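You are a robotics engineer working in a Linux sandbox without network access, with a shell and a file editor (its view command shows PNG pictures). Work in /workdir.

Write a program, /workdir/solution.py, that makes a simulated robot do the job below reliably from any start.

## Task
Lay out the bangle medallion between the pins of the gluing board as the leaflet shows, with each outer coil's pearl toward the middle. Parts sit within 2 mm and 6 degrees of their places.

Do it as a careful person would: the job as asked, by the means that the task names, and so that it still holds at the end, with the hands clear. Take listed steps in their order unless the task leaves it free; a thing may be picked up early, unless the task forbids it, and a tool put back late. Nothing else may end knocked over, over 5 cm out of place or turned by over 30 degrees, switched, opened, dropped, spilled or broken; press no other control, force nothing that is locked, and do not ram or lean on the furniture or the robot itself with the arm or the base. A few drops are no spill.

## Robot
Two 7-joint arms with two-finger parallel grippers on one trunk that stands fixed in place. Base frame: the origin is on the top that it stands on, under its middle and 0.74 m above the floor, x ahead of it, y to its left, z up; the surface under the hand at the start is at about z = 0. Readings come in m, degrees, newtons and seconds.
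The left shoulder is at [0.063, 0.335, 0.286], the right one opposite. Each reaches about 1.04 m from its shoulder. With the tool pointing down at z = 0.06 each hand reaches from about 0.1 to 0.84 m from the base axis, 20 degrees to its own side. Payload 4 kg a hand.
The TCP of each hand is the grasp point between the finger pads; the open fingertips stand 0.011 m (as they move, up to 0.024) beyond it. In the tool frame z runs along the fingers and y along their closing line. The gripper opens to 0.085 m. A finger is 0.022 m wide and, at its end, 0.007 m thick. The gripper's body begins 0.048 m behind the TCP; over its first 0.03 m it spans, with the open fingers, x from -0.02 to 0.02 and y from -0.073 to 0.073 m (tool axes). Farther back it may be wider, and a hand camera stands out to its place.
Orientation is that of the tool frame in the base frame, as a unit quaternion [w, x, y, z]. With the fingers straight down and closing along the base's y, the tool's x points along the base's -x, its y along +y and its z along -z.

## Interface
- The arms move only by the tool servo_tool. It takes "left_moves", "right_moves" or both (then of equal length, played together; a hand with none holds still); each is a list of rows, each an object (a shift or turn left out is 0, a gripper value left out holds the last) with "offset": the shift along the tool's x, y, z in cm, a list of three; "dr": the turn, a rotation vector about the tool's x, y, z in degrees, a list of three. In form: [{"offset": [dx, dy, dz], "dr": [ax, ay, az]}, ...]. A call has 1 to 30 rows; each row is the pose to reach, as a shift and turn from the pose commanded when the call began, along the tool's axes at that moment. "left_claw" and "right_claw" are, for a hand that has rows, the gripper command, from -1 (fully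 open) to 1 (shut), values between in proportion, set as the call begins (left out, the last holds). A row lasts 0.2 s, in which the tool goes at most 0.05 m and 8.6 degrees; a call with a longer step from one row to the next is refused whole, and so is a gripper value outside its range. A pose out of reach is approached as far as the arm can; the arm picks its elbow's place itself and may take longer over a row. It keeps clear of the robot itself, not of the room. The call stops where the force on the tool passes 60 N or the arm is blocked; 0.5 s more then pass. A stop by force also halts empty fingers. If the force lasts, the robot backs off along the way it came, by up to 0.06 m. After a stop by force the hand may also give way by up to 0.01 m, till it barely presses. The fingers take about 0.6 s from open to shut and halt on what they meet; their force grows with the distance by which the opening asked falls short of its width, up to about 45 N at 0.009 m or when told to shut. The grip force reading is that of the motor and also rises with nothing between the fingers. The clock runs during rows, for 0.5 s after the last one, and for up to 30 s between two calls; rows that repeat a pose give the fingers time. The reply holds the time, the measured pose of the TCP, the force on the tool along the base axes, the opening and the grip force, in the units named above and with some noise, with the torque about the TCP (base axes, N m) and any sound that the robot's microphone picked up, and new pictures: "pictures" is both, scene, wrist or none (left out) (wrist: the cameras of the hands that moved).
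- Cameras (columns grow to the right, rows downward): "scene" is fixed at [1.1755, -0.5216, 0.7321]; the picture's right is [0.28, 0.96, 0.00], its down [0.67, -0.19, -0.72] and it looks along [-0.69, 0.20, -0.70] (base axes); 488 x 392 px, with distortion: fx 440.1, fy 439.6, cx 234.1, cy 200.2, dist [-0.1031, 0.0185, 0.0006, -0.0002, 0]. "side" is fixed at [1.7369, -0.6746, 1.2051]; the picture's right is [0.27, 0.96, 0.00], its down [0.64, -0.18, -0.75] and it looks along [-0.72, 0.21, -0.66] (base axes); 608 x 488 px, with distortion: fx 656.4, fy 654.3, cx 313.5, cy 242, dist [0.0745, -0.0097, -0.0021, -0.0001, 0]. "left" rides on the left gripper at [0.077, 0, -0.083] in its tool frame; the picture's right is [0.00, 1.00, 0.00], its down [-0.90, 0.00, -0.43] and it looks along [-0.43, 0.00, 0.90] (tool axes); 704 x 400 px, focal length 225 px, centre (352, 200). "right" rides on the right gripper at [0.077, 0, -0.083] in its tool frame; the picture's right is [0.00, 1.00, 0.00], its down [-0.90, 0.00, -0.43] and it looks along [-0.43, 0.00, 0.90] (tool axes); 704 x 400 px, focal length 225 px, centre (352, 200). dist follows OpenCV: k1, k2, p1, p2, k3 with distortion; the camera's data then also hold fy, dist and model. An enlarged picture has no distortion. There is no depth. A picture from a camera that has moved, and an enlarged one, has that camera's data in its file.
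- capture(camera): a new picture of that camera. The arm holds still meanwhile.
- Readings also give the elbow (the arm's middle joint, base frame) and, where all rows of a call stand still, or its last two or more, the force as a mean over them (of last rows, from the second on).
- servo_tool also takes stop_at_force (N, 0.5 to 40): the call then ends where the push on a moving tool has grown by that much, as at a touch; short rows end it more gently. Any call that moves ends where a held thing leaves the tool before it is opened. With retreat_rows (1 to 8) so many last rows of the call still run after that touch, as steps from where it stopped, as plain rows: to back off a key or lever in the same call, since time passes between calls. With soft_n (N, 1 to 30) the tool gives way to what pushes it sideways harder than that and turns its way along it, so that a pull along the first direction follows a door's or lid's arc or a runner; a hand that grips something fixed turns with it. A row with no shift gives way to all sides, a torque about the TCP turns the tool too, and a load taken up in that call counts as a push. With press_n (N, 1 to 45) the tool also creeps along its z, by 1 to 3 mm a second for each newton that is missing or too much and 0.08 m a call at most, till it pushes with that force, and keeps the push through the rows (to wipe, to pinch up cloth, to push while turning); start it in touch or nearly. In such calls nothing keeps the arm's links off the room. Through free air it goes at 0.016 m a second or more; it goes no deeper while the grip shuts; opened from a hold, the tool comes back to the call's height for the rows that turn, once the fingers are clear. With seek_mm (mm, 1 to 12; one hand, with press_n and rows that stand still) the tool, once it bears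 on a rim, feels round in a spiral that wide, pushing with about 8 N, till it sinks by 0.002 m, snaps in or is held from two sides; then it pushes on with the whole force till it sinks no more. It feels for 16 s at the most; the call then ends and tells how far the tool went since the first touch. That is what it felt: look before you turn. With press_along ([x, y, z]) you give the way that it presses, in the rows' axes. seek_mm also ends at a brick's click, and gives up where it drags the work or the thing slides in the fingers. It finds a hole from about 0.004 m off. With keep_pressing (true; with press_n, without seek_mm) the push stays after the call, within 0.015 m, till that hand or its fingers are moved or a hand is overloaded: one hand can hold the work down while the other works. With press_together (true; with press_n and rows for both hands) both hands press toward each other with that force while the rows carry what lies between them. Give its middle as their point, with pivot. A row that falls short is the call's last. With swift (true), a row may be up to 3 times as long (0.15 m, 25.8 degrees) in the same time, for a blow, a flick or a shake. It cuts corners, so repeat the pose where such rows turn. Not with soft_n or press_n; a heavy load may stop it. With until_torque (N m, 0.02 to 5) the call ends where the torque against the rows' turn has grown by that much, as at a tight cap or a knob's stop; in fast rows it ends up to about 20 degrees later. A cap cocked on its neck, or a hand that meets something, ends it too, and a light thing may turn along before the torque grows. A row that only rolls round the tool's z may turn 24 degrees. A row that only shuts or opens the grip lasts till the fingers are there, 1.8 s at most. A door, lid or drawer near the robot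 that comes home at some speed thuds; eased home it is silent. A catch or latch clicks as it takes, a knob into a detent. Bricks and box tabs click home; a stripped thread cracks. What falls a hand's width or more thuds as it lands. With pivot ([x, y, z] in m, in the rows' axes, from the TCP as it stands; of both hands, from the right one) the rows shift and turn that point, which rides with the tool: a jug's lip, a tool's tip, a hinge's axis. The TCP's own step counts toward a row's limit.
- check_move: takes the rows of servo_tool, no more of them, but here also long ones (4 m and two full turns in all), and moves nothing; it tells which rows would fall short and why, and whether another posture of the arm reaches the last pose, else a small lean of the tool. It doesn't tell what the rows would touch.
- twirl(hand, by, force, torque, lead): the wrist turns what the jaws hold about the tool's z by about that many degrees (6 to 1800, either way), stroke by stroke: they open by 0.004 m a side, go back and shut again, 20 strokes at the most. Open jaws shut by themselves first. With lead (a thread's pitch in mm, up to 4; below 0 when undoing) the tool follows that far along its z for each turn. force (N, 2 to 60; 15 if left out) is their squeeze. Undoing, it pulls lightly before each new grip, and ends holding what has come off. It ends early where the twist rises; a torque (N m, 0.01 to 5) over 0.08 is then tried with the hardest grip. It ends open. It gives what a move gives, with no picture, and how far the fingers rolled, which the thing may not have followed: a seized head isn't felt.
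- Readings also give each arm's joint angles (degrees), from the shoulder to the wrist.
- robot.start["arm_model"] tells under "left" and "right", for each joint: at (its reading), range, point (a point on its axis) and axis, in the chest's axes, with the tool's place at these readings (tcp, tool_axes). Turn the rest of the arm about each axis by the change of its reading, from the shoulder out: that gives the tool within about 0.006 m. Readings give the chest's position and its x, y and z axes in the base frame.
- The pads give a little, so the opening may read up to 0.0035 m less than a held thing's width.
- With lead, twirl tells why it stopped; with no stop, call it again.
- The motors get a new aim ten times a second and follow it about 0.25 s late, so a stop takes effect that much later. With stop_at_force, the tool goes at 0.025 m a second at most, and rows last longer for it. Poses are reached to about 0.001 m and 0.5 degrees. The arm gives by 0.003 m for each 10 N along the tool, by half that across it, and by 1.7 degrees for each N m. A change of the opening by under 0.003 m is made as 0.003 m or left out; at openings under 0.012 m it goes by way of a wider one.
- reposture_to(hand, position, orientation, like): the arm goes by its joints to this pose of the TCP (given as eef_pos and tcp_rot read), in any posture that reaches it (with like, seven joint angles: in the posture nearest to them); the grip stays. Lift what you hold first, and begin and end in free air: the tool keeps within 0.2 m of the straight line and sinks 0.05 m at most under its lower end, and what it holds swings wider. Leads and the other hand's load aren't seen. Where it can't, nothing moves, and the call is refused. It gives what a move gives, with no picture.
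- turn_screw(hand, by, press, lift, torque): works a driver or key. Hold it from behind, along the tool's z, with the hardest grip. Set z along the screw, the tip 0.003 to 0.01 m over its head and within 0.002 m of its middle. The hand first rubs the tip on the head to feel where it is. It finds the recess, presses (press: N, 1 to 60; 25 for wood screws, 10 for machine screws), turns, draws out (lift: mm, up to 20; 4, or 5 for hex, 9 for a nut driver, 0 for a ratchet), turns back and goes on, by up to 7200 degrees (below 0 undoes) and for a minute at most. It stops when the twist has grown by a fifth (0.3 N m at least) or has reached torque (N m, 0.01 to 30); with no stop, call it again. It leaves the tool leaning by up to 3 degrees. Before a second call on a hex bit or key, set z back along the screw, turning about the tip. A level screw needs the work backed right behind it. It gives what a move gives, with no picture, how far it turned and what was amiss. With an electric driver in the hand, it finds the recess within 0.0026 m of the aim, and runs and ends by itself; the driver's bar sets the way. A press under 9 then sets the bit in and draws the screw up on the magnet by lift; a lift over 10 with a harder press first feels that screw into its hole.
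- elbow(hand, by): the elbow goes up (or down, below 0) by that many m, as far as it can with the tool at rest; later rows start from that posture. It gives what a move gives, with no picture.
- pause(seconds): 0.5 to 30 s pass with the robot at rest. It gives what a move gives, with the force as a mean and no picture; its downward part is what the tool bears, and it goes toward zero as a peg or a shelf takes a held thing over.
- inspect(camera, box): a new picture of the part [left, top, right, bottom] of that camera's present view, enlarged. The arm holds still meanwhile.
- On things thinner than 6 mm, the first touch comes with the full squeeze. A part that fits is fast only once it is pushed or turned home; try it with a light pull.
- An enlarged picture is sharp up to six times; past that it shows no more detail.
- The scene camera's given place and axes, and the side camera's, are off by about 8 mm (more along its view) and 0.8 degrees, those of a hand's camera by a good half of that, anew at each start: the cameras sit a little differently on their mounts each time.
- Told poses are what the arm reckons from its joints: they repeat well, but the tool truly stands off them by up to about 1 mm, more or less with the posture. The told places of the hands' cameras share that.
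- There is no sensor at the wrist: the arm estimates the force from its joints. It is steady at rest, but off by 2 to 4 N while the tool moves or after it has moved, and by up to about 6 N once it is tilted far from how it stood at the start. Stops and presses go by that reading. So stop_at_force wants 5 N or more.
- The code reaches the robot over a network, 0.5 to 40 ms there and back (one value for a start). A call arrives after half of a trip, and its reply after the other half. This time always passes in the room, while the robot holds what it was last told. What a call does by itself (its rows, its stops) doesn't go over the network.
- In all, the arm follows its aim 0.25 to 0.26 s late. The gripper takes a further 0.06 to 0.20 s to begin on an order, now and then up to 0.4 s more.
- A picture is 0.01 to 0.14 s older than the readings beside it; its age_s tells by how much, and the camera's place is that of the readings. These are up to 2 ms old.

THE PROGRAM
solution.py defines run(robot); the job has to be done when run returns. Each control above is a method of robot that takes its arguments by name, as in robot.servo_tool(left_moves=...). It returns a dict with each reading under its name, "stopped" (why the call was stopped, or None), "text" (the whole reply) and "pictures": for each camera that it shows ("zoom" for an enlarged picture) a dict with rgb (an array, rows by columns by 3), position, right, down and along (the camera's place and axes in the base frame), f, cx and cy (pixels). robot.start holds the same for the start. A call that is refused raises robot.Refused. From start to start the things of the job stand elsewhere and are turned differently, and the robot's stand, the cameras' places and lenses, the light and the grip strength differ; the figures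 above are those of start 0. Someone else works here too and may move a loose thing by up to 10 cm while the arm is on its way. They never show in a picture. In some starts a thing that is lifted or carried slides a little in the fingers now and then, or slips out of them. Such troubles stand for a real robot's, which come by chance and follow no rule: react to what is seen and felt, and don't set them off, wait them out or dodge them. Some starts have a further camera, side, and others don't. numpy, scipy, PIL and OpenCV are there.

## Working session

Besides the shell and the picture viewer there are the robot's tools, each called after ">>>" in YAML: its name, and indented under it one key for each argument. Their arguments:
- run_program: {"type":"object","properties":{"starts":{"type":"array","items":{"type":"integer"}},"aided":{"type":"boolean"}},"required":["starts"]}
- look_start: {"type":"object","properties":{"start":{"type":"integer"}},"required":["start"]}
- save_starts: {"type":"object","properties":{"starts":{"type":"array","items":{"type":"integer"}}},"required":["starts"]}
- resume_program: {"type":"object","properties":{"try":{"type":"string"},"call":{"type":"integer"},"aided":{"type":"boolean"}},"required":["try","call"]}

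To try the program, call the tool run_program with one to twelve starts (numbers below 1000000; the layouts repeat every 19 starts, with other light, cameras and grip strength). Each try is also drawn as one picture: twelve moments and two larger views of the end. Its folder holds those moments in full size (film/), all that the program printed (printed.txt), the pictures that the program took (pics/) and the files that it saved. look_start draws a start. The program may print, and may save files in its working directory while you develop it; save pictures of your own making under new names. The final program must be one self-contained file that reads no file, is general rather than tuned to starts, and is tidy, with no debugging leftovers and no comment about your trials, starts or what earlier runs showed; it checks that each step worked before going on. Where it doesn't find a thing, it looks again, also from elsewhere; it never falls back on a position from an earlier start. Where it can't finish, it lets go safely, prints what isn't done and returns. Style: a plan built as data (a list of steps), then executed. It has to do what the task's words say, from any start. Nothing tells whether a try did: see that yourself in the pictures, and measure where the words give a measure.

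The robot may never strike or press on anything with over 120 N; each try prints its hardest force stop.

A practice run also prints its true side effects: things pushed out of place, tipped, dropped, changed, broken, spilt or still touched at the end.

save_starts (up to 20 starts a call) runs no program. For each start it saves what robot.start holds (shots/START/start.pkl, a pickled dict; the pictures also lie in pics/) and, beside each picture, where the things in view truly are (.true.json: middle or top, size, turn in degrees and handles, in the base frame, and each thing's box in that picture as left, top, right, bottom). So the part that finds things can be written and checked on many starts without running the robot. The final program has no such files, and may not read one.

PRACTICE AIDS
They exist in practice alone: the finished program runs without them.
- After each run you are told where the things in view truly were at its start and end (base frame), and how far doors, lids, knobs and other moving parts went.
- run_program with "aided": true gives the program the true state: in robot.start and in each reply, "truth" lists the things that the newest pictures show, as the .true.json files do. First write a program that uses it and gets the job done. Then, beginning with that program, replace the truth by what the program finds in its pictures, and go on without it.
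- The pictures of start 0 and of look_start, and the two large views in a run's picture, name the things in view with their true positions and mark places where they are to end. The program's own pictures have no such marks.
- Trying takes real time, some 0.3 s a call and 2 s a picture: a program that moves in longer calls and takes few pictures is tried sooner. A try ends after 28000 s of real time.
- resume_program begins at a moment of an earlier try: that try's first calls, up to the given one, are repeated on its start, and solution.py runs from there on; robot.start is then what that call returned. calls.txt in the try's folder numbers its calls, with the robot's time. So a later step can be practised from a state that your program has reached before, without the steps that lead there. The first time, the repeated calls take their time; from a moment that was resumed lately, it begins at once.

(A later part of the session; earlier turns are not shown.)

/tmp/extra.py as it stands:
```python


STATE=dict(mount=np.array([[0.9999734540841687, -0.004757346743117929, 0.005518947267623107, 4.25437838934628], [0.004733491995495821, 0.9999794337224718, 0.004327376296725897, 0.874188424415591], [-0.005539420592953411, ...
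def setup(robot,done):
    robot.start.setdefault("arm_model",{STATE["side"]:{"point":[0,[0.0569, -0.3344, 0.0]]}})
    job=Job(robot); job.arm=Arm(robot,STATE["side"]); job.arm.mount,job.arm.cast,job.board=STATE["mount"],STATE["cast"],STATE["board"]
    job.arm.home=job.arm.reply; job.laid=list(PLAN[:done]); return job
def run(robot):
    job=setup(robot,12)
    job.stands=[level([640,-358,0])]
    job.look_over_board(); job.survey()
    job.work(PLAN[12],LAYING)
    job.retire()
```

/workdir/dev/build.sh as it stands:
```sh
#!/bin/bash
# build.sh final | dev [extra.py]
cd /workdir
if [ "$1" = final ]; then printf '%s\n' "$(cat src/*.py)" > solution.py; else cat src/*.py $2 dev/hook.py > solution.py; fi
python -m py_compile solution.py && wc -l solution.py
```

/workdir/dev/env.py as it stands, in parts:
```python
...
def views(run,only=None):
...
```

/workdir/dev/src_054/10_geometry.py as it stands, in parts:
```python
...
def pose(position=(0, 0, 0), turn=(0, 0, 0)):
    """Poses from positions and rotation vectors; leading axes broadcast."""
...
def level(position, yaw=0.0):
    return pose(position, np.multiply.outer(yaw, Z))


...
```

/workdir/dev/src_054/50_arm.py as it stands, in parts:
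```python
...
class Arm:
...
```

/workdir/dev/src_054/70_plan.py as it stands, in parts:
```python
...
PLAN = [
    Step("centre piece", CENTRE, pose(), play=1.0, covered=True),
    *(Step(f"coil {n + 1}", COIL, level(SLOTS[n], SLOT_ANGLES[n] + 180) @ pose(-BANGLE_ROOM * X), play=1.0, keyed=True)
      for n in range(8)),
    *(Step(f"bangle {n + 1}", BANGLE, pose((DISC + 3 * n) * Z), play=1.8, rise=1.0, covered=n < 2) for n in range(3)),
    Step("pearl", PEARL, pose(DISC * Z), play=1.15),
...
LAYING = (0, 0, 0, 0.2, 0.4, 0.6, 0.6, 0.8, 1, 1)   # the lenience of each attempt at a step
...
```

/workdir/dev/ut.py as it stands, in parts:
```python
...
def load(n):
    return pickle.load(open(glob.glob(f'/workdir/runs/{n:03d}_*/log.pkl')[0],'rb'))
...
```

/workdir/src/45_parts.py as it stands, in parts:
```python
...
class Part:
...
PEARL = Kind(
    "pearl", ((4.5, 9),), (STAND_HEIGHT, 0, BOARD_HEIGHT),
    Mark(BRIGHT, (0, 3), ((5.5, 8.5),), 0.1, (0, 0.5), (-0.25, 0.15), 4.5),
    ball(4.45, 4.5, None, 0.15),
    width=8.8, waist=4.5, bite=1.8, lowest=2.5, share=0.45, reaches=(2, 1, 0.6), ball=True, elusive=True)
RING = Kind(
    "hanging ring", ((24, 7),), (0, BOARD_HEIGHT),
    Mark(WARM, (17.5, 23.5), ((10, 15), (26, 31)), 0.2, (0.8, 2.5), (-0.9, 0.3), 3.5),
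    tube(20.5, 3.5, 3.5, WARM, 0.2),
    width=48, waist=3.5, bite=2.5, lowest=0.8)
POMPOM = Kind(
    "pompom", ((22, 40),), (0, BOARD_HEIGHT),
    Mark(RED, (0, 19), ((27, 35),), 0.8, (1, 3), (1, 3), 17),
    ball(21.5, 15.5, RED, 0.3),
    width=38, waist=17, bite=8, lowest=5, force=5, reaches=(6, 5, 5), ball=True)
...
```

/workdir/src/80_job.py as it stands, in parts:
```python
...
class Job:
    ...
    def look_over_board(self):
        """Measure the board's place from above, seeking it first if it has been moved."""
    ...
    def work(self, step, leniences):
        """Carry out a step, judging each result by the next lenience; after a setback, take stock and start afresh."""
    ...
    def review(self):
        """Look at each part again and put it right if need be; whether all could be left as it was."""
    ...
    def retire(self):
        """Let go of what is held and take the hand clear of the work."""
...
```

>>> run_program:
  starts: [96,97,98,99,100,101,103,113]
  aided: true

```text
start 96: the program ran to its end; ended at 499 s after 415 calls; force stops 0; side effects: none; picture: runs/064_start96/film.png
truly, at the start (base frame, m): pink centre piece middle [0.471, -0.198, 0.006], turned -44.0 degrees; pearl coil middle [0.626, -0.338, 0.005], turned -53.0 degrees; pearl coil middle [0.658, -0.469, 0.005], turned 154.0 degrees; pearl coil middle [0.626, -0.522, 0.005], turned -130.0 degrees; pearl coil middle [0.735, -0.457, 0.005], turned -51.0 degrees; pearl coil middle [0.564, -0.565, 0.005], turned 78.0 degrees; pearl coil middle [0.624, -0.606, 0.005], turned -108.0 degrees; pearl coil middle [0.517, -0.627, 0.005], turned 147.0 degrees; pearl coil middle [0.682, -0.566, 0.005], turned 64.0 degrees; thin bangle middle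 [0.347, -0.234, 0.018], turned 138.0 degrees; thin bangle middle [0.281, -0.306, 0.018], turned 138.0 degrees; thin bangle middle [0.215, -0.379, 0.018], turned 138.0 degrees; loose pearl middle [0.468, -0.291, 0.017], turned 144.0 degrees; hanging ring middle [0.387, -0.317, 0.004], turned 105.0 degrees; tight pompom middle [0.304, -0.405, 0.017], turned -93.0 degrees; medallion leaflet middle [0.223, -0.666, 0.133], turned 137.0 degrees
truly, at the end (base frame, m): pink centre piece middle [0.497, -0.451, 0.024], turned -74.0 degrees; pearl coil middle [0.546, -0.451, 0.023], turned -1.0 degrees; pearl coil middle [0.531, -0.486, 0.023], turned -45.0 degrees; pearl coil middle [0.496, -0.5, 0.023], turned -90.0 degrees; pearl coil middle [0.531, -0.416, 0.024], turned 46.0 degrees; pearl coil middle [0.461, -0.486, 0.023], turned -136.0 degrees; pearl coil middle [0.462, -0.416, 0.023], turned 137.0 degrees; pearl coil middle [0.497, -0.402, 0.023], turned 90.0 degrees; pearl coil middle [0.447, -0.451, 0.023], turned -179.0 degrees; thin bangle middle [0.496, -0.451, 0.024], turned 101.0 degrees; thin bangle middle [0.497, -0.451, 0.021], turned 107.0 degrees; thin bangle middle [0.496, -0.451, 0.027], turned 137.0 degrees; loose pearl middle [0.468, -0.291, 0.017], turned 144.0 degrees; hanging ring middle [0.387, -0.317, 0.004], turned 105.0 degrees; tight pompom middle [0.304, -0.405, 0.017], turned -93.0 degrees; gluing board middle [0.496, -0.451, 0.016], turned 135.0 degrees
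coil 3: the fingers closed on nothing.
coil 4: it doesn't lie on its seat yet.
bangle 1: it doesn't lie on its seat yet.
board [ 496. -451.] [ 1  0 25]/8 | seen [ 1.  -0.2  4.5] lean 8.2
board [ 496. -451.] [ 0  0 24]/0 [ 1  0 21]/0 [ 0  0 27]/0
real 425 s, 139 pictures

start 97: the program ran to its end; ended at 558 s after 476 calls; force stops 0; side effects: none; picture: runs/064_start97/film.png
truly, at the start (base frame, m): pink centre piece middle [0.563, -0.248, 0.006], turned -111.0 degrees; pearl coil middle [0.675, -0.386, 0.005], turned -74.0 degrees; pearl coil middle [0.7, -0.515, 0.005], turned 136.0 degrees; pearl coil middle [0.656, -0.462, 0.005], turned -155.0 degrees; pearl coil middle [0.687, -0.573, 0.005], turned -49.0 degrees; pearl coil middle [0.589, -0.551, 0.005], turned 69.0 degrees; pearl coil middle [0.637, -0.639, 0.005], turned -81.0 degrees; pearl coil middle [0.488, -0.639, 0.005], turned 132.0 degrees; pearl coil middle [0.53, -0.664, 0.005], turned 39.0 degrees; thin bangle middle [0.37, -0.241, 0.018], turned 133.0 degrees; thin bangle middle [0.299, -0.308, 0.018], turned 133.0 degrees; thin bangle middle [0.227, -0.375, 0.018], turned 133.0 degrees; loose pearl middle [0.475, -0.284, 0.017], turned 138.0 degrees; hanging ring middle [0.401, -0.363, 0.004], turned 168.0 degrees; tight pompom middle [0.314, -0.538, 0.017], turned 159.0 degrees; gluing board middle [0.497, -0.451, 0.016], turned 135.0 degrees
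truly, at the end (base frame, m): pink centre piece middle [0.496, -0.451, 0.024], turned -133.0 degrees; pearl coil middle [0.546, -0.451, 0.023], turned 2.0 degrees; pearl coil middle [0.532, -0.417, 0.023], turned 44.0 degrees; pearl coil middle [0.531, -0.486, 0.023], turned -46.0 degrees; pearl coil middle [0.496, -0.403, 0.024], turned 88.0 degrees; pearl coil middle [0.462, -0.486, 0.023], turned -136.0 degrees; pearl coil middle [0.447, -0.45, 0.023], turned -180.0 degrees; pearl coil middle [0.496, -0.5, 0.023], turned -90.0 degrees; pearl coil middle [0.462, -0.416, 0.023], turned 134.0 degrees; thin bangle middle [0.496, -0.451, 0.024], turned 103.0 degrees; thin bangle middle [0.496, -0.452, 0.021], turned 108.0 degrees; thin bangle middle [0.497, -0.451, 0.027], turned 118.0 degrees; loose pearl middle [0.475, -0.284, 0.017], turned 138.0 degrees; hanging ring middle [0.401, -0.363, 0.004], turned 168.0 degrees; tight pompom middle [0.314, -0.538, 0.017], turned 159.0 degrees; gluing board middle [0.497, -0.451, 0.016], turned 135.0 degrees
coil 4: it doesn't lie on its seat yet.
bangle 1: it doesn't lie on its seat yet.
board [ 497. -451.] [-1  1 26]/9 | seen [-0.4  0.9  4.3] lean 8.9
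bangle 2: it doesn't lie on its seat yet.
board [ 497. -451.] [-1  0 27]/6 [-1 -1 21]/0 | seen [-0.2 -0.   2.7] lean 5.9
bangle 2: it doesn't lie on its seat yet.
board [ 497. -451.] [-1  0 27]/6 [-1 -1 21]/0 | seen [-1.  -0.   2.7] lean 5.6
board [ 497. -451.] [-1  0 24]/0 [-1 -1 21]/0 [ 0  0 27]/0
real 440 s, 143 pictures

start 98: the program ran to its end; ended at 441 s after 372 calls; force stops 0; side effects: none; picture: runs/064_start98/film.png
truly, at the start (base frame, m): pink centre piece middle [0.46, -0.265, 0.006], turned 142.0 degrees; pearl coil middle [0.683, -0.399, 0.005], turned -59.0 degrees; pearl coil middle [0.717, -0.478, 0.005], turned -163.0 degrees; pearl coil middle [0.608, -0.502, 0.005], turned -153.0 degrees; pearl coil middle [0.651, -0.467, 0.005], turned -60.0 degrees; pearl coil middle [0.571, -0.575, 0.005], turned 91.0 degrees; pearl coil middle [0.683, -0.597, 0.005], turned -111.0 degrees; pearl coil middle [0.528, -0.621, 0.005], turned 153.0 degrees; pearl coil middle [0.658, -0.654, 0.005], turned 32.0 degrees; thin bangle middle [0.384, -0.176, 0.018], turned 135.0 degrees; thin bangle middle [0.315, -0.246, 0.018], turned 135.0 degrees; thin bangle middle [0.246, -0.315, 0.018], turned 135.0 degrees; loose pearl middle [0.413, -0.347, 0.017], turned 132.0 degrees; hanging ring middle [0.341, -0.418, 0.004], turned 139.0 degrees; tight pompom middle [0.581, -0.293, 0.017], turned -172.0 degrees; medallion leaflet middle [0.291, -0.598, 0.133], turned 133.0 degrees
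truly, at the end (base frame, m): pink centre piece middle [0.497, -0.45, 0.024], turned 120.0 degrees; pearl coil middle [0.546, -0.451, 0.023], turned -1.0 degrees; pearl coil middle [0.531, -0.416, 0.024], turned 48.0 degrees; pearl coil middle [0.496, -0.5, 0.023], turned -90.0 degrees; pearl coil middle [0.532, -0.485, 0.023], turned -45.0 degrees; pearl coil middle [0.462, -0.486, 0.023], turned -137.0 degrees; pearl coil middle [0.462, -0.416, 0.023], turned 135.0 degrees; pearl coil middle [0.496, -0.402, 0.023], turned 91.0 degrees; pearl coil middle [0.447, -0.451, 0.023], turned 180.0 degrees; thin bangle middle [0.497, -0.451, 0.027], turned 98.0 degrees; thin bangle middle [0.497, -0.451, 0.021], turned 89.0 degrees; thin bangle middle [0.497, -0.451, 0.024], turned 99.0 degrees; loose pearl middle [0.413, -0.347, 0.017], turned 132.0 degrees; hanging ring middle [0.341, -0.418, 0.004], turned 139.0 degrees; tight pompom middle [0.581, -0.293, 0.017], turned -172.0 degrees; gluing board middle [0.496, -0.451, 0.016], turned 135.0 degrees
coil 3: it doesn't lie on its seat yet.
bangle 1: it doesn't lie on its seat yet.
board [ 496. -451.] [ 0 -1 25]/8 | seen [-0.6 -0.8  4.3] lean 7.6
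board [ 496. -451.] [ 1  0 27]/0 [ 1  0 21]/0 [ 1  0 24]/0
real 365 s, 119 pictures

start 99: the program ran to its end; ended at 476 s after 389 calls; force stops 0; side effects: none; picture: runs/064_start99/film.png
truly, at the start (base frame, m): pink centre piece middle [0.493, -0.253, 0.006], turned -163.0 degrees; pearl coil middle [0.659, -0.469, 0.005], turned -72.0 degrees; pearl coil middle [0.737, -0.492, 0.005], turned 161.0 degrees; pearl coil middle [0.629, -0.515, 0.005], turned -152.0 degrees; pearl coil middle [0.694, -0.565, 0.005], turned -23.0 degrees; pearl coil middle [0.548, -0.567, 0.005], turned 67.0 degrees; pearl coil middle [0.607, -0.606, 0.005], turned -108.0 degrees; pearl coil middle [0.492, -0.629, 0.005], turned 36.0 degrees; pearl coil middle [0.642, -0.668, 0.005], turned 57.0 degrees; thin bangle middle [0.389, -0.163, 0.018], turned 135.0 degrees; thin bangle middle [0.32, -0.232, 0.018], turned 135.0 degrees; thin bangle middle [0.251, -0.302, 0.018], turned 135.0 degrees; loose pearl middle [0.403, -0.307, 0.017], turned 128.0 degrees; hanging ring middle [0.346, -0.383, 0.004], turned -23.0 degrees; tight pompom middle [0.251, -0.431, 0.017], turned 74.0 degrees; medallion leaflet middle [0.27, -0.652, 0.133], turned 135.0 degrees
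truly, at the end (base frame, m): pink centre piece middle [0.497, -0.451, 0.024], turned 174.0 degrees; pearl coil middle [0.545, -0.451, 0.023], turned -1.0 degrees; pearl coil middle [0.462, -0.416, 0.023], turned 135.0 degrees; pearl coil middle [0.531, -0.486, 0.023], turned -44.0 degrees; pearl coil middle [0.497, -0.402, 0.023], turned 94.0 degrees; pearl coil middle [0.462, -0.485, 0.023], turned -136.0 degrees; pearl coil middle [0.531, -0.416, 0.023], turned 45.0 degrees; pearl coil middle [0.496, -0.501, 0.023], turned -94.0 degrees; pearl coil middle [0.448, -0.451, 0.023], turned 178.0 degrees; thin bangle middle [0.497, -0.45, 0.028], turned 94.0 degrees; thin bangle middle [0.496, -0.451, 0.021], turned 98.0 degrees; thin bangle middle [0.497, -0.451, 0.024], turned 98.0 degrees; loose pearl middle [0.403, -0.307, 0.017], turned 128.0 degrees; hanging ring middle [0.346, -0.383, 0.004], turned -23.0 degrees; tight pompom middle [0.251, -0.431, 0.017], turned 74.0 degrees; gluing board middle [0.497, -0.451, 0.016], turned 135.0 degrees
coil 2: the arm stopped short (stopped in row 5 (right hand): the held thing left the tool; the commanded pose is now the measured one).
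coil 6: it doesn't lie on its seat yet.
coil 8: the arm stopped short (stopped in row 8 (right hand): the held thing left the tool; the commanded pose is now the measured one).
bangle 1: it doesn't lie on its seat yet.
board [ 497. -451.] [ 0  0 25]/8 | seen [ 0.6 -0.1  4.4] lean 8.4
board [ 497. -451.] [ 0  1 28]/3 [-1  0 21]/0 [ 0  0 24]/0
real 399 s, 125 pictures

start 100: the program ran to its end; ended at 511 s after 418 calls; force stops 0; side effects: none; picture: runs/064_start100/film.png
truly, at the start (base frame, m): pink centre piece middle [0.302, 0.409, 0.006], turned -66.0 degrees; pearl coil middle [0.509, 0.624, 0.005], turned 48.0 degrees; pearl coil middle [0.589, 0.66, 0.005], turned -70.0 degrees; pearl coil middle [0.537, 0.574, 0.005], turned -34.0 degrees; pearl coil middle [0.622, 0.613, 0.005], turned 44.0 degrees; pearl coil middle [0.605, 0.519, 0.005], turned 162.0 degrees; pearl coil middle [0.744, 0.447, 0.005], turned -34.0 degrees; pearl coil middle [0.663, 0.323, 0.005], turned -156.0 degrees; pearl coil middle [0.709, 0.505, 0.005], turned 130.0 degrees; thin bangle middle [0.287, 0.283, 0.018], turned -132.0 degrees; thin bangle middle [0.359, 0.217, 0.018], turned -132.0 degrees; thin bangle middle [0.431, 0.151, 0.018], turned -132.0 degrees; hanging ring middle [0.439, 0.595, 0.004], turned -53.0 degrees; tight pompom middle [0.537, 0.211, 0.017], turned -80.0 degrees; gluing board middle [0.522, 0.426, 0.016], turned -135.0 degrees; pearl stand middle [0.432, 0.317, 0.007], turned -129.0 degrees
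truly, at the end (base frame, m): pink centre piece middle [0.522, 0.425, 0.024], turned -68.0 degrees; pearl coil middle [0.523, 0.474, 0.023], turned 92.0 degrees; pearl coil middle [0.522, 0.375, 0.023], turned -90.0 degrees; pearl coil middle [0.573, 0.426, 0.026], turned 0.0 degrees; pearl coil middle [0.487, 0.46, 0.023], turned 135.0 degrees; pearl coil middle [0.556, 0.391, 0.023], turned -47.0 degrees; pearl coil middle [0.487, 0.391, 0.023], turned -133.0 degrees; pearl coil middle [0.472, 0.425, 0.023], turned 177.0 degrees; pearl coil middle [0.557, 0.46, 0.023], turned 47.0 degrees; thin bangle middle [0.522, 0.425, 0.024], turned -102.0 degrees; thin bangle middle [0.522, 0.426, 0.021], turned -102.0 degrees; thin bangle middle [0.521, 0.425, 0.027], turned -96.0 degrees; loose pearl middle [0.432, 0.317, 0.017], turned -129.0 degrees; hanging ring middle [0.439, 0.595, 0.004], turned -53.0 degrees; tight pompom middle [0.537, 0.211, 0.017], turned -80.0 degrees; gluing board middle [0.522, 0.426, 0.016], turned -135.0 degrees
coil 1: it is no longer where it was.
coil 5: it doesn't lie on its seat yet.
bangle 1: it doesn't lie on its seat yet.
board [522. 426.] [ 0 -3 26]/10 | seen [-0.2 -2.1  5.1] lean 9.5
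bangle 3: it doesn't lie on its seat yet.
board [522. 426.] [ 1  0 24]/0 [ 0  0 21]/0 [ 0 -2 28]/3 | seen [ 0.2 -1.1  1.6] lean 2.8
board [522. 426.] [ 0 -1 24]/0 [ 0  0 21]/0 [-1 -1 27]/0
real 425 s, 140 pictures

start 101: the program ran to its end; ended at 436 s after 391 calls; force stops 0; side effects: none; picture: runs/064_start101/film.png
truly, at the start (base frame, m): pink centre piece middle [0.438, -0.384, 0.006], turned 126.0 degrees; pearl coil middle [0.708, -0.509, 0.005], turned -61.0 degrees; pearl coil middle [0.798, -0.505, 0.005], turned -178.0 degrees; pearl coil middle [0.661, -0.56, 0.005], turned -130.0 degrees; pearl coil middle [0.723, -0.575, 0.005], turned -53.0 degrees; pearl coil middle [0.607, -0.605, 0.005], turned 103.0 degrees; pearl coil middle [0.652, -0.654, 0.005], turned -117.0 degrees; pearl coil middle [0.449, -0.65, 0.005], turned 157.0 degrees; pearl coil middle [0.668, -0.713, 0.005], turned 32.0 degrees; thin bangle middle [0.404, -0.232, 0.018], turned 141.0 degrees; thin bangle middle [0.342, -0.308, 0.018], turned 141.0 degrees; thin bangle middle [0.28, -0.384, 0.018], turned 141.0 degrees; loose pearl middle [0.64, -0.358, 0.017], turned 114.0 degrees; hanging ring middle [0.309, -0.479, 0.004], turned -16.0 degrees; tight pompom middle [0.518, -0.689, 0.017], turned 109.0 degrees; medallion leaflet middle [0.248, -0.657, 0.133], turned 139.0 degrees
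truly, at the end (base frame, m): pink centre piece middle [0.532, -0.486, 0.024], turned 119.0 degrees; pearl coil middle [0.566, -0.52, 0.023], turned -44.0 degrees; pearl coil middle [0.498, -0.451, 0.023], turned 134.0 degrees; pearl coil middle [0.531, -0.535, 0.023], turned -89.0 degrees; pearl coil middle [0.58, -0.486, 0.024], turned -1.0 degrees; pearl coil middle [0.496, -0.521, 0.023], turned -136.0 degrees; pearl coil middle [0.566, -0.451, 0.023], turned 45.0 degrees; pearl coil middle [0.531, -0.437, 0.023], turned 90.0 degrees; pearl coil middle [0.482, -0.486, 0.023], turned -180.0 degrees; thin bangle middle [0.53, -0.487, 0.027], turned 102.0 degrees; thin bangle middle [0.531, -0.487, 0.021], turned 119.0 degrees; thin bangle middle [0.531, -0.487, 0.024], turned 119.0 degrees; loose pearl middle [0.64, -0.358, 0.017], turned 114.0 degrees; hanging ring middle [0.309, -0.479, 0.004], turned -16.0 degrees; tight pompom middle [0.518, -0.689, 0.017], turned 109.0 degrees; gluing board middle [0.532, -0.486, 0.016], turned 135.0 degrees
coil 7: it doesn't lie on its seat yet.
bangle 3: it doesn't lie on its seat yet.
board [ 532. -486.] [ 0 -1 28]/3 [-1 -1 21]/0 [-1 -1 24]/0 | seen [ 0.7 -1.2  1.7] lean 3.2
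board [ 532. -486.] [-2 -1 27]/0 [-1 -1 21]/0 [-1 -1 24]/0
real 353 s, 127 pictures

start 103: the program ran to its end; ended at 458 s after 414 calls; force stops 0; side effects: none; picture: runs/064_start103/film.png
truly, at the start (base frame, m): pink centre piece middle [0.268, 0.479, 0.006], turned -44.0 degrees; pearl coil middle [0.509, 0.628, 0.005], turned 32.0 degrees; pearl coil middle [0.631, 0.688, 0.005], turned -110.0 degrees; pearl coil middle [0.544, 0.562, 0.005], turned -41.0 degrees; pearl coil middle [0.58, 0.602, 0.005], turned 79.0 degrees; pearl coil middle [0.591, 0.526, 0.005], turned 164.0 degrees; pearl coil middle [0.674, 0.616, 0.005], turned 13.0 degrees; pearl coil middle [0.692, 0.46, 0.005], turned -135.0 degrees; pearl coil middle [0.662, 0.532, 0.005], turned 133.0 degrees; thin bangle middle [0.257, 0.343, 0.018], turned -137.0 degrees; thin bangle middle [0.324, 0.271, 0.018], turned -137.0 degrees; thin bangle middle [0.391, 0.2, 0.018], turned -137.0 degrees; loose pearl middle [0.415, 0.348, 0.017], turned -127.0 degrees; hanging ring middle [0.377, 0.608, 0.004], turned 164.0 degrees; tight pompom middle [0.46, 0.278, 0.017], turned 56.0 degrees; gluing board middle [0.487, 0.461, 0.016], turned -135.0 degrees
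truly, at the end (base frame, m): pink centre piece middle [0.487, 0.461, 0.024], turned -58.0 degrees; pearl coil middle [0.488, 0.51, 0.023], turned 92.0 degrees; pearl coil middle [0.486, 0.412, 0.023], turned -90.0 degrees; pearl coil middle [0.536, 0.461, 0.023], turned -1.0 degrees; pearl coil middle [0.523, 0.496, 0.023], turned 45.0 degrees; pearl coil middle [0.522, 0.426, 0.023], turned -47.0 degrees; pearl coil middle [0.452, 0.428, 0.024], turned -135.0 degrees; pearl coil middle [0.438, 0.462, 0.023], turned 179.0 degrees; pearl coil middle [0.453, 0.497, 0.023], turned 133.0 degrees; thin bangle middle [0.488, 0.462, 0.024], turned -99.0 degrees; thin bangle middle [0.488, 0.462, 0.021], turned -107.0 degrees; thin bangle middle [0.488, 0.462, 0.027], turned -100.0 degrees; loose pearl middle [0.415, 0.348, 0.017], turned -127.0 degrees; hanging ring middle [0.377, 0.608, 0.004], turned 164.0 degrees; tight pompom middle [0.46, 0.278, 0.017], turned 56.0 degrees; gluing board middle [0.487, 0.461, 0.016], turned -135.0 degrees
coil 4: it doesn't lie on its seat yet.
coil 5: it doesn't lie on its seat yet.
coil 7: it doesn't lie on its seat yet.
board [487. 461.] [ 1  1 24]/0 [ 1  1 21]/0 [ 1  1 27]/0
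real 383 s, 127 pictures

start 113: the program ran to its end; ended at 466 s after 383 calls; force stops 0; side effects: none; picture: runs/064_start113/film.png
truly, at the start (base frame, m): pink centre piece middle [0.306, 0.448, 0.006], turned -119.0 degrees; pearl coil middle [0.404, 0.621, 0.005], turned 23.0 degrees; pearl coil middle [0.532, 0.678, 0.005], turned -133.0 degrees; pearl coil middle [0.536, 0.587, 0.005], turned -40.0 degrees; pearl coil middle [0.601, 0.669, 0.005], turned 47.0 degrees; pearl coil middle [0.501, 0.627, 0.005], turned -165.0 degrees; pearl coil middle [0.6, 0.557, 0.005], turned -16.0 degrees; pearl coil middle [0.668, 0.484, 0.005], turned -135.0 degrees; pearl coil middle [0.672, 0.566, 0.005], turned 97.0 degrees; thin bangle middle [0.237, 0.339, 0.018], turned -134.0 degrees; thin bangle middle [0.307, 0.271, 0.018], turned -134.0 degrees; thin bangle middle [0.377, 0.202, 0.018], turned -134.0 degrees; loose pearl middle [0.323, 0.351, 0.017], turned -162.0 degrees; hanging ring middle [0.39, 0.379, 0.004], turned -51.0 degrees; tight pompom middle [0.461, 0.247, 0.017], turned -20.0 degrees; gluing board middle [0.487, 0.461, 0.016], turned -135.0 degrees
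truly, at the end (base frame, m): pink centre piece middle [0.486, 0.461, 0.024], turned -107.0 degrees; pearl coil middle [0.487, 0.51, 0.023], turned 88.0 degrees; pearl coil middle [0.452, 0.496, 0.023], turned 134.0 degrees; pearl coil middle [0.536, 0.461, 0.023], turned 4.0 degrees; pearl coil middle [0.486, 0.412, 0.023], turned -90.0 degrees; pearl coil middle [0.522, 0.495, 0.023], turned 44.0 degrees; pearl coil middle [0.52, 0.426, 0.023], turned -45.0 degrees; pearl coil middle [0.437, 0.461, 0.023], turned 179.0 degrees; pearl coil middle [0.452, 0.427, 0.024], turned -134.0 degrees; thin bangle middle [0.487, 0.461, 0.024], turned -103.0 degrees; thin bangle middle [0.487, 0.461, 0.021], turned -103.0 degrees; thin bangle middle [0.486, 0.462, 0.027], turned -99.0 degrees; loose pearl middle [0.323, 0.351, 0.017], turned -162.0 degrees; hanging ring middle [0.39, 0.379, 0.004], turned -51.0 degrees; tight pompom middle [0.461, 0.247, 0.017], turned -20.0 degrees; gluing board middle [0.487, 0.461, 0.016], turned -135.0 degrees
coil 3: the arm stopped short (stopped in row 5 (left hand): the held thing left the tool; the commanded pose is now the measured one).
bangle 3: it doesn't lie on its seat yet.
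board [487. 461.] [-1  0 24]/0 [-1  0 21]/0 [ 0  1 28]/3 | seen [0.7 0.9 1.6] lean 2.6
board [487. 461.] [ 0  0 24]/0 [ 0  0 21]/0 [-1  1 27]/0
real 381 s, 119 pictures
```

```bash
cd /workdir/dev; python - <<'EOF'
import pickle,numpy as np
E=pickle.load(open('/workdir/runs/064_start100/views.pkl','rb'))
last=None
for n,e in enumerate(E):
    c=[t for t in e['truth'] if t['name']=='pearl coil' and abs(t['centre'][0]-0.572)<0.008 and abs(t['centre'][1]-0.426)<0.008]
    if c:
        s=(c[0]['centre'],c[0]['tilt'],c[0]['yaw'])
        if s!=last: print(n,e['step'],e['tag'],s)
        last=s
EOF
grep -n "==\|seated\|STOP\|lower" ../runs/064_start100/trace.txt | tail -40 | cut -c1-200
```

```text
42 coil 2 check_board ([0.572, 0.426, 0.053], 1, 1.0)
43 coil 2 check_hold ([0.572, 0.425, 0.053], 1, 1.0)
44 coil 2 check_hold ([0.571, 0.425, 0.024], 1, 1.0)
45 coil 2 check_board ([0.571, 0.425, 0.023], 0, 1.0)
108 bangle 1 look_down_at ([0.573, 0.426, 0.026], 14, 0.0)
152:    lower True err [-0.   0.3 -0.4] F [-1.7  0.   0.4]
156:    lower True err [ 0.1 -0.4  0.1] F [-2.3 -0.8 -0.2]
164:  seated coil 4 True [-0.4  0.6  0.2] lean 0.0 yaw 3.0
165:== coil 5
172:    lower True err [-0.1  0.  -0.3] F [-0.6 -0.5 -1.5]
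179:    lower True err [-0.4 -0.1 -0. ] F [ 0.2 -1.2  0.7]
187:  seated coil 5 False [-1.  -0.1  0.5] lean 0.0 yaw 1.0
195:  seated coil 5 True [-0.2  0.1  0.4] lean 0.0 yaw -0.1
196:== coil 6
204:    lower True err [-0.1 -0.2 -0.2] F [ 0.6 -1.3 -0.1]
211:    lower True err [ 0.   0.3 -0. ] F [ 1.1 -1.   1.2]
219:  seated coil 6 True [-0.2  0.3  0.5] lean 0.0 yaw -0.7
220:== coil 7
227:    lower True err [ 0.1 -0.7 -0.2] F [ 1.1  0.  -0.3]
234:    lower True err [-0.3 -0.2 -0.2] F [ 1.2 -0.3  1.1]
242:  seated coil 7 True [-1.   0.2  0.9] lean 0.0 yaw 2.7
243:== coil 8
250:    lower True err [-0.1 -0.  -0.5] F [ 1.4  1.  -0.2]
257:    lower True err [ 0.2 -0.2 -0.3] F [-0.1  1.1 -0.7]
265:  seated coil 8 True [-0.4 -0.1  0.4] lean 0.0 yaw 1.7
266:== bangle 1
273:    lower True err [-0.1  0.2  0.1] F [-0.6 -0.7  0.5]
280:    lower True err [ 0.2 -0.3  0.6] F [-0.3  0.2 -0.3]
291:  seated bangle 1 False [ 1.3 -1.7  5. ] lean 9.4 
302:  seated bangle 1 False [ 1.3 -1.6  5.1] lean 9.5 
305:    lower True err [-0.2 -0.3 -0.3] F [ 0.8 -0.9  1. ]
306:    lower True err [ 0.  -0.  -1.2] F [ 1.8 -1.1 -1. ]
313:  seated bangle 1 True [-0.5  0.1  0.1] lean 0.1 
314:== bangle 2
321:    lower True err [ 0.  -0.1 -0.3] F [0.2 0.1 1.4]
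328:    lower True err [ 0.  -0.3  0.2] F [-0.4  0.5 -1. ]
338:  seated bangle 2 True [0.1 1.  0.1] lean 0.0 
339:== bangle 3
346:    lower True err [-0.1 -0.4  0.1] F [-0.4 -1.1  1.3]
353:    lower True err [ 0.4  0.  -0.4] F [-0.1  0.9 -0.9]
365:  seated bangle 3 False [ 1.  -0.6  1.6] lean 2.8 
377:  seated bangle 3 False [ 0.9 -0.6  1.6] lean 2.8 
381:    lower True err [0.2 0.1 0. ] F [-0.6 -0.2  2. ]
382:    lower True err [ 0.1 -0.   1. ] F [1.2 0.8 4.7]
390:  seated bangle 3 True [ 0.  -0.9  0.1] lean 0.2 
```

```bash
cd /workdir/dev; sed -n 276,313p ../runs/064_start100/trace.txt | cut -c1-190; cat > t109.py <<'EOF'
from env import *
V=views('064_start100',lambda n,e: n in (103,105,108,110))
ims=[v.rgb for v in V if v]
cv2.imwrite('a.png',np.vstack([np.hstack(ims[:2]),np.hstack(ims[2:])])[...,::-1])
EOF
python t109.py
```

```text
    board [521.59 425.92  17.83] -44.85 share 0.74/148
  view 96 check_hold c279 t353 p[520.6 426.9  72.6] h160 tw149 lean0 wr480 q [ -4  38  12 100 -11  43  42] F [-0.1 -0.3 -1. ] op 66.2/18
    locate bangle at [520.8 426.4  57.5] yaw 30.0 lean 0.3 moved [-0.1 -0.5  0.6] -0.0 share 0.86/154 TRUTH d[-1.2  0.4] z0 tilt 1
    held [ 0.4  0.4 15.1]
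    lower True err [ 0.2 -0.3  0.6] F [-0.3  0.2 -0.3]
  view 97 check_hold c283 t356 p[521.5 426.1  49.8] h160 tw149 lean0 wr474 q [ -5  41  11 101 -11  39  42] F [-0.3  0.2 -0.3] op 66.2/19
    locate bangle at [522.  425.7  34.9] yaw 30.0 lean 0.3 moved [0.1 0.1 0.2] -0.0 share 0.91/163 TRUTH d[-1.  -0.3] z1 tilt 1
    held [ 0.5  0.3 14.9]
  view 98 look_down_at c287 t361 p[522.9 420.1  78.8] h100 tw90 lean0 wr481 q [-14  38  -4  99   4  43  88] F [-0.3  0.2 -1.8] op 85.1/0
  view 99 check_board c288 t361 p[523.  420.1  78.8] h100 tw90 lean0 wr481 q [-14  38  -4  99   4  43  88] F [-0.3  0.2 -1.8] op 85.1/0
    board [521.48 425.62  18.09] -44.79 share 0.82/174
    elbow [346. 260. 586.] -> [327. 323. 611.] dt 1.5 tool moved [0.1 0.2 0.2] None q [  3.  39.  24. 100. -21.  46. -69.]
  view 100 look_down_at c292 t368 p[520.9 431.4  79.7] h-80 tw268 lean0 wr482 q [  3  39  24 100 -21  46 -69] F [-0.8 -2.2 -0.1] op 85.1/0
  view 101 check_board c293 t368 p[520.9 431.4  79.7] h-80 tw268 lean0 wr482 q [  3  39  24 100 -21  46 -69] F [-0.8 -2.2 -0.1] op 85.1/0
    board [521.84 425.96  18.29] -44.86 share 0.81/186
  seated bangle 1 False [ 1.3 -1.7  5. ] lean 9.4 
  view 102 look_down_at c295 t370 p[521.8 416.7  91.1] h-90 tw260 lean0 wr484 q [  3  37  22 100 -18  47 -63] F [ 0.1 -1.5 -1.3] op 85.1/0
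    locate bangle at [521.2 423.6  25. ] yaw -44.6 lean 9.4 moved [-0.3 -0.2  0.5] 0.0 share 0.88/159 TRUTH d[-0.8  0.6] z7 tilt 10
    locate bangle at [521.2 423.8  25.6] yaw -0.0 lean 7.6 moved [-0.4 -0.  -2.4] -0.0 share 0.93/168 TRUTH d[-0.8  0.8] z8 tilt 10
    made out [521.18 423.84  25.65  -7.56   0.46  -0.  ] cpu 0.6
  view 103 look_down_at c297 t371 p[520.2 431.4  78.6] h-80 tw268 lean0 wr483 q [  3  39  24 100 -21  46 -69] F [ 0.9 -1.  -0.2] op 85.1/0
  view 104 check_board c298 t371 p[520.3 431.4  78.6] h-80 tw268 lean0 wr483 q [  3  39  24 100 -21  46 -69] F [ 0.9 -1.  -0.2] op 85.1/0
    board [521.63 426.05  18.18] -44.91 share 0.80/183
  view 105 look_down_at c301 t377 p[522.8 420.5  79.2] h100 tw90 lean0 wr483 q [-28  41 -26  98  24  46  71] F [-0.9  0.4  0. ] op 85.1/0
  view 106 check_board c302 t377 p[522.8 420.5  79.2] h100 tw90 lean0 wr483 q [-28  41 -26  98  24  46  71] F [-0.9  0.4  0. ] op 85.1/0
    board [521.68 425.53  18.03] -44.80 share 0.81/169
  seated bangle 1 False [ 1.3 -1.6  5.1] lean 9.5 
  view 107 check_board c304 t381 p[520.8 425.9  82.6] h-169 tw180 lean0 wr482 q [-13  37  -2  99   1  43   0] F [-0.2 -0.3 -2.6] op 35.5/0
    board [521.87 426.    17.9 ] -44.97 share 0.75/194
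    lower True err [-0.2 -0.3 -0.3] F [ 0.8 -0.9  1. ]
    lower True err [ 0.  -0.  -1.2] F [ 1.8 -1.1 -1. ]
  view 108 look_down_at c321 t399 p[520.8 431.5  78.9] h-79 tw269 lean0 wr483 q [  3  39  24 100 -21  46 -69] F [0.6 1.  0.6] op 84.7/0
  view 109 check_board c322 t399 p[520.7 431.6  78.9] h-79 tw269 lean0 wr483 q [  3  39  24 100 -21  46 -69] F [0.6 1.  0.6] op 84.7/0
    board [521.26 426.5   18.01] -44.84 share 0.82/188
  view 110 look_down_at c325 t404 p[522.  421.4  79.1] h100 tw89 lean0 wr481 q [-28  41 -26  99  24  46  71] F [-1.2 -0.4  1. ] op 84.7/0
  view 111 check_board c326 t404 p[522.1 421.5  79.1] h100 tw89 lean0 wr481 q [-28  41 -26  99  24  46  71] F [-1.2 -0.4  1. ] op 84.7/0
    board [521.55 425.79  18.  ] -44.83 share 0.82/172
  seated bangle 1 True [-0.5  0.1  0.1] lean 0.1 
```

View /workdir/dev/a.png

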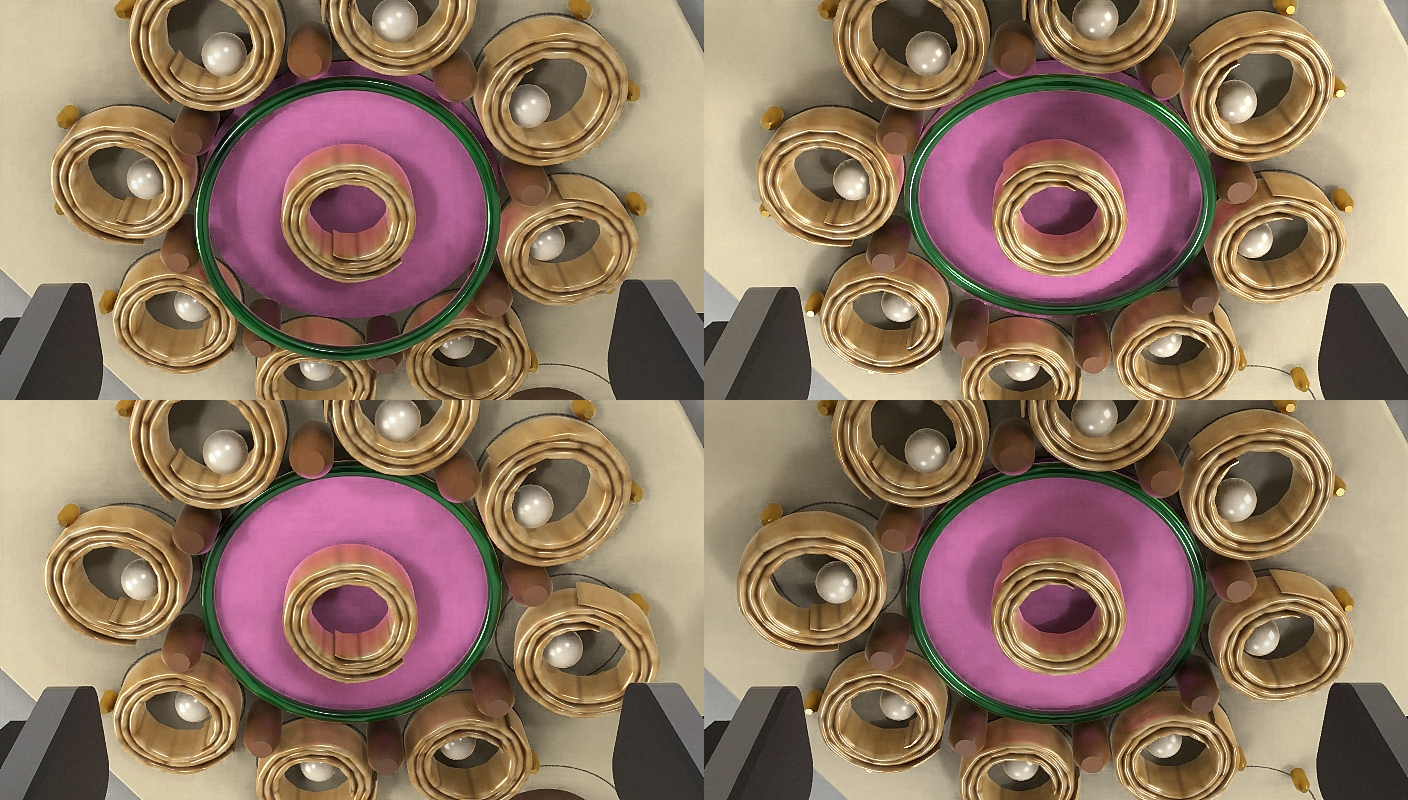

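```bash
cd /workdir/dev; grep -m3 "^mount\|^survey" ../runs/064_start100/trace.txt | cut -c1-500; grep -m1 view ../runs/064_start100/trace.txt; tail -3 ../runs/064_start100/calls.txt | cut -c1-200
```

```text
mount [-3.81 -3.42 -9.93  0.06 -0.25  0.26] board [521.57 425.77  18.  ] -44.85 cast [-0.02 -0.01  0.04]
survey cpu 12.3 ce(299,408,0) co(744,448,0) co(664,323,0) co(710,506,0) co(607,518,0) co(537,576,0) co(590,662,0) co(619,612,0) co(507,626,0) ba(287,282,16) ba(359,217,16) ba(432,151,16) pe(430,317,12) ha(439,596,0) po(537,212,0) leaflet ([695.0, 278.0, 0.0, 0.0, 0.0, 138.0], 19) rests 3
survey cpu 10.9 co(605,520,0) co(710,506,0) co(536,575,0) co(743,448,0) co(589,662,0) co(620,615,0) co(506,625,0) co(638,248,0) ba(359,217,16) ba(286,282,16) ba(431,151,16) pe(431,317,12) ha(439,596,0) po(536,212,0) leaflet ([695.0, 278.0, 0.0, 0.0, 0.0, 138.0], 19) rests 3
  view 0 seek_board c8 t15 p[516.7 399.9 257.5] h97 tw89 lean0 wr542 q [-20  25 -18  86   8  71  85] F [ 0.4 -1.4 -0.5] op 85.1/0
416 511.3 s elbow
417 511.3 s inspect
418 511.3 s inspect
```

```bash
cd /workdir/dev; cat > x15.py <<'EOF'


def run(robot):
    job = Job(robot); arm = job.arm = Arm(robot, 'left')
    arm.mount, arm.cast = pose((-3.81, -3.42, -9.93), (0.06, -0.25, 0.26)), np.array([-0.02, -0.01, 0.04])
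    arm.home = np.array([-20, 25, -18, 86, 8, 71, 85.])
    job.board = level((521.6, 425.8, 18), -44.85); job.laid = list(PLAN[:12]); job.leaflet = (level((695, 278, 0), 138), 19)
    job.loose = [Part(PEARL, level((431, 317, 12)), True), Part(RING, level((439, 596, 0))), Part(POMPOM, level((537, 212, 0)))]
    job.stands = [level((431, 317, 0))]
    job.look_over_board()
    for step in PLAN[12:]:
        job.work(step, LAYING)
    for _ in range(2):
        if job.review():
            break
    job.retire()
    print([s.name for s in job.doubtful])
EOF
./build.sh dev dev/x15.py
```

```text
1751 solution.py
```

>>> resume_program:
  try: "064_start100"
  call: 418
  aided: true

```text
start 100: the program ran to its end; ended at 676 s after 225 calls; force stops 0; side effects: none; picture: runs/065_start100/film.png
truly, at the start (base frame, m): pink centre piece middle [0.302, 0.409, 0.006], turned -66.0 degrees; pearl coil middle [0.509, 0.624, 0.005], turned 48.0 degrees; pearl coil middle [0.589, 0.66, 0.005], turned -70.0 degrees; pearl coil middle [0.537, 0.574, 0.005], turned -34.0 degrees; pearl coil middle [0.622, 0.613, 0.005], turned 44.0 degrees; pearl coil middle [0.605, 0.519, 0.005], turned 162.0 degrees; pearl coil middle [0.744, 0.447, 0.005], turned -34.0 degrees; pearl coil middle [0.663, 0.323, 0.005], turned -156.0 degrees; pearl coil middle [0.709, 0.505, 0.005], turned 130.0 degrees; thin bangle middle [0.287, 0.283, 0.018], turned -132.0 degrees; thin bangle middle [0.359, 0.217, 0.018], turned -132.0 degrees; thin bangle middle [0.431, 0.151, 0.018], turned -132.0 degrees; hanging ring middle [0.439, 0.595, 0.004], turned -53.0 degrees; tight pompom middle [0.537, 0.211, 0.017], turned -80.0 degrees; gluing board middle [0.522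, 0.426, 0.016], turned -135.0 degrees; pearl stand middle [0.432, 0.317, 0.007], turned -129.0 degrees
truly, at the end (base frame, m): pink centre piece middle [0.522, 0.425, 0.024], turned -68.0 degrees; pearl coil middle [0.523, 0.474, 0.023], turned 92.0 degrees; pearl coil middle [0.522, 0.375, 0.023], turned -90.0 degrees; pearl coil middle [0.571, 0.426, 0.023], turned 0.0 degrees; pearl coil middle [0.487, 0.46, 0.023], turned 135.0 degrees; pearl coil middle [0.556, 0.391, 0.023], turned -47.0 degrees; pearl coil middle [0.487, 0.391, 0.023], turned -133.0 degrees; pearl coil middle [0.472, 0.425, 0.023], turned 177.0 degrees; pearl coil middle [0.557, 0.46, 0.023], turned 47.0 degrees; thin bangle middle [0.522, 0.425, 0.024], turned -102.0 degrees; thin bangle middle [0.522, 0.426, 0.021], turned -102.0 degrees; thin bangle middle [0.521, 0.425, 0.027], turned -96.0 degrees; hanging ring middle [0.585, 0.363, 0.022], turned -83.0 degrees; tight pompom middle [0.462, 0.486, 0.035], turned -41.0 degrees; gluing board middle [0.522, 0.426, 0.016], turned -135.0 degrees; pearl stand middle [0.431, 0.317, 0.007], turned -129.0 degrees
[]
real 110 s, 109 pictures
```

```bash
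cd /workdir/dev; grep "==\|seated\|grip\|picked\|!!" ../runs/065_start100/trace.txt | cut -c1-160 | head -40
```

```text
== pearl
  grip p[431.6 316.9  39.4] h100 tw103 lean0 wr378 op 21.8 held [ 0.   0.  27.4] cpu 0.8
    picked op 8.9/18 [ 0.1 -0.3 27.8]
  seated pearl True [0.6 0.2 0.1] lean 0.0 
== hanging ring
  grip p[438.9 595.5  22.7] h145 tw111 lean0 wr462 op 61.0 held [-0.   0.  22.6] cpu 0.4
    picked op 47.7/19 [-0.3  0.5 22.8]
  seated hanging ring True [0.2 0.7 0.6] lean 0.0 
== pompom
  grip p[536.7 211.6  32.3] h105 tw120 lean0 wr496 op 51.0 held [-0.   0.  32.1] cpu 0.4
    picked op 38.5/9 [-0.4  0.4 32.1]
  seated pompom True [ 0.4 -0.3  0.3] lean 0.0 
== review
== coil 1
  seated coil 1 True [0.1 0.6 0.2] lean 0.0 yaw -3.0
== coil 2
  seated coil 2 False [-3.8 -0.   3.9] lean 13.6 yaw -0.7
  grip p[571.3 425.8  52.9] h-180 tw167 lean25 wr394 op 42.5 held [-9.6 -0.1 29.8] cpu 1.4
    picked op 28.5/19 [-9.3 -0.3 29.6]
  seated coil 2 True [0.4 0.  0.1] lean 0.0 yaw 0.3
== coil 3
  seated coil 3 True [ 0.2 -0.   0.2] lean 0.0 yaw 0.8
== coil 4
  seated coil 4 True [0.1 0.2 0.4] lean 0.0 yaw 2.5
== coil 5
  seated coil 5 True [-0.5 -0.3  0.7] lean 0.0 yaw 0.5
== coil 6
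  seated coil 6 True [-1.7 -0.3  1. ] lean 0.0 yaw -2.2
== coil 7
  seated coil 7 True [-0.5 -0.1  0.9] lean 0.0 yaw 2.5
== coil 8
  seated coil 8 True [-1.8 -0.1  0.6] lean 0.0 yaw 0.5
== bangle 3
  seated bangle 3 True [-0.1 -0.9  0.4] lean 0.3 
== pearl
  seated pearl True [0.8 0.4 0.4] lean 0.0 
== hanging ring
  seated hanging ring True [-1.2  0.6  0.2] lean 0.0 
== pompom
  seated pompom True [ 0.3 -0.1  0.2] lean 0.0 
```

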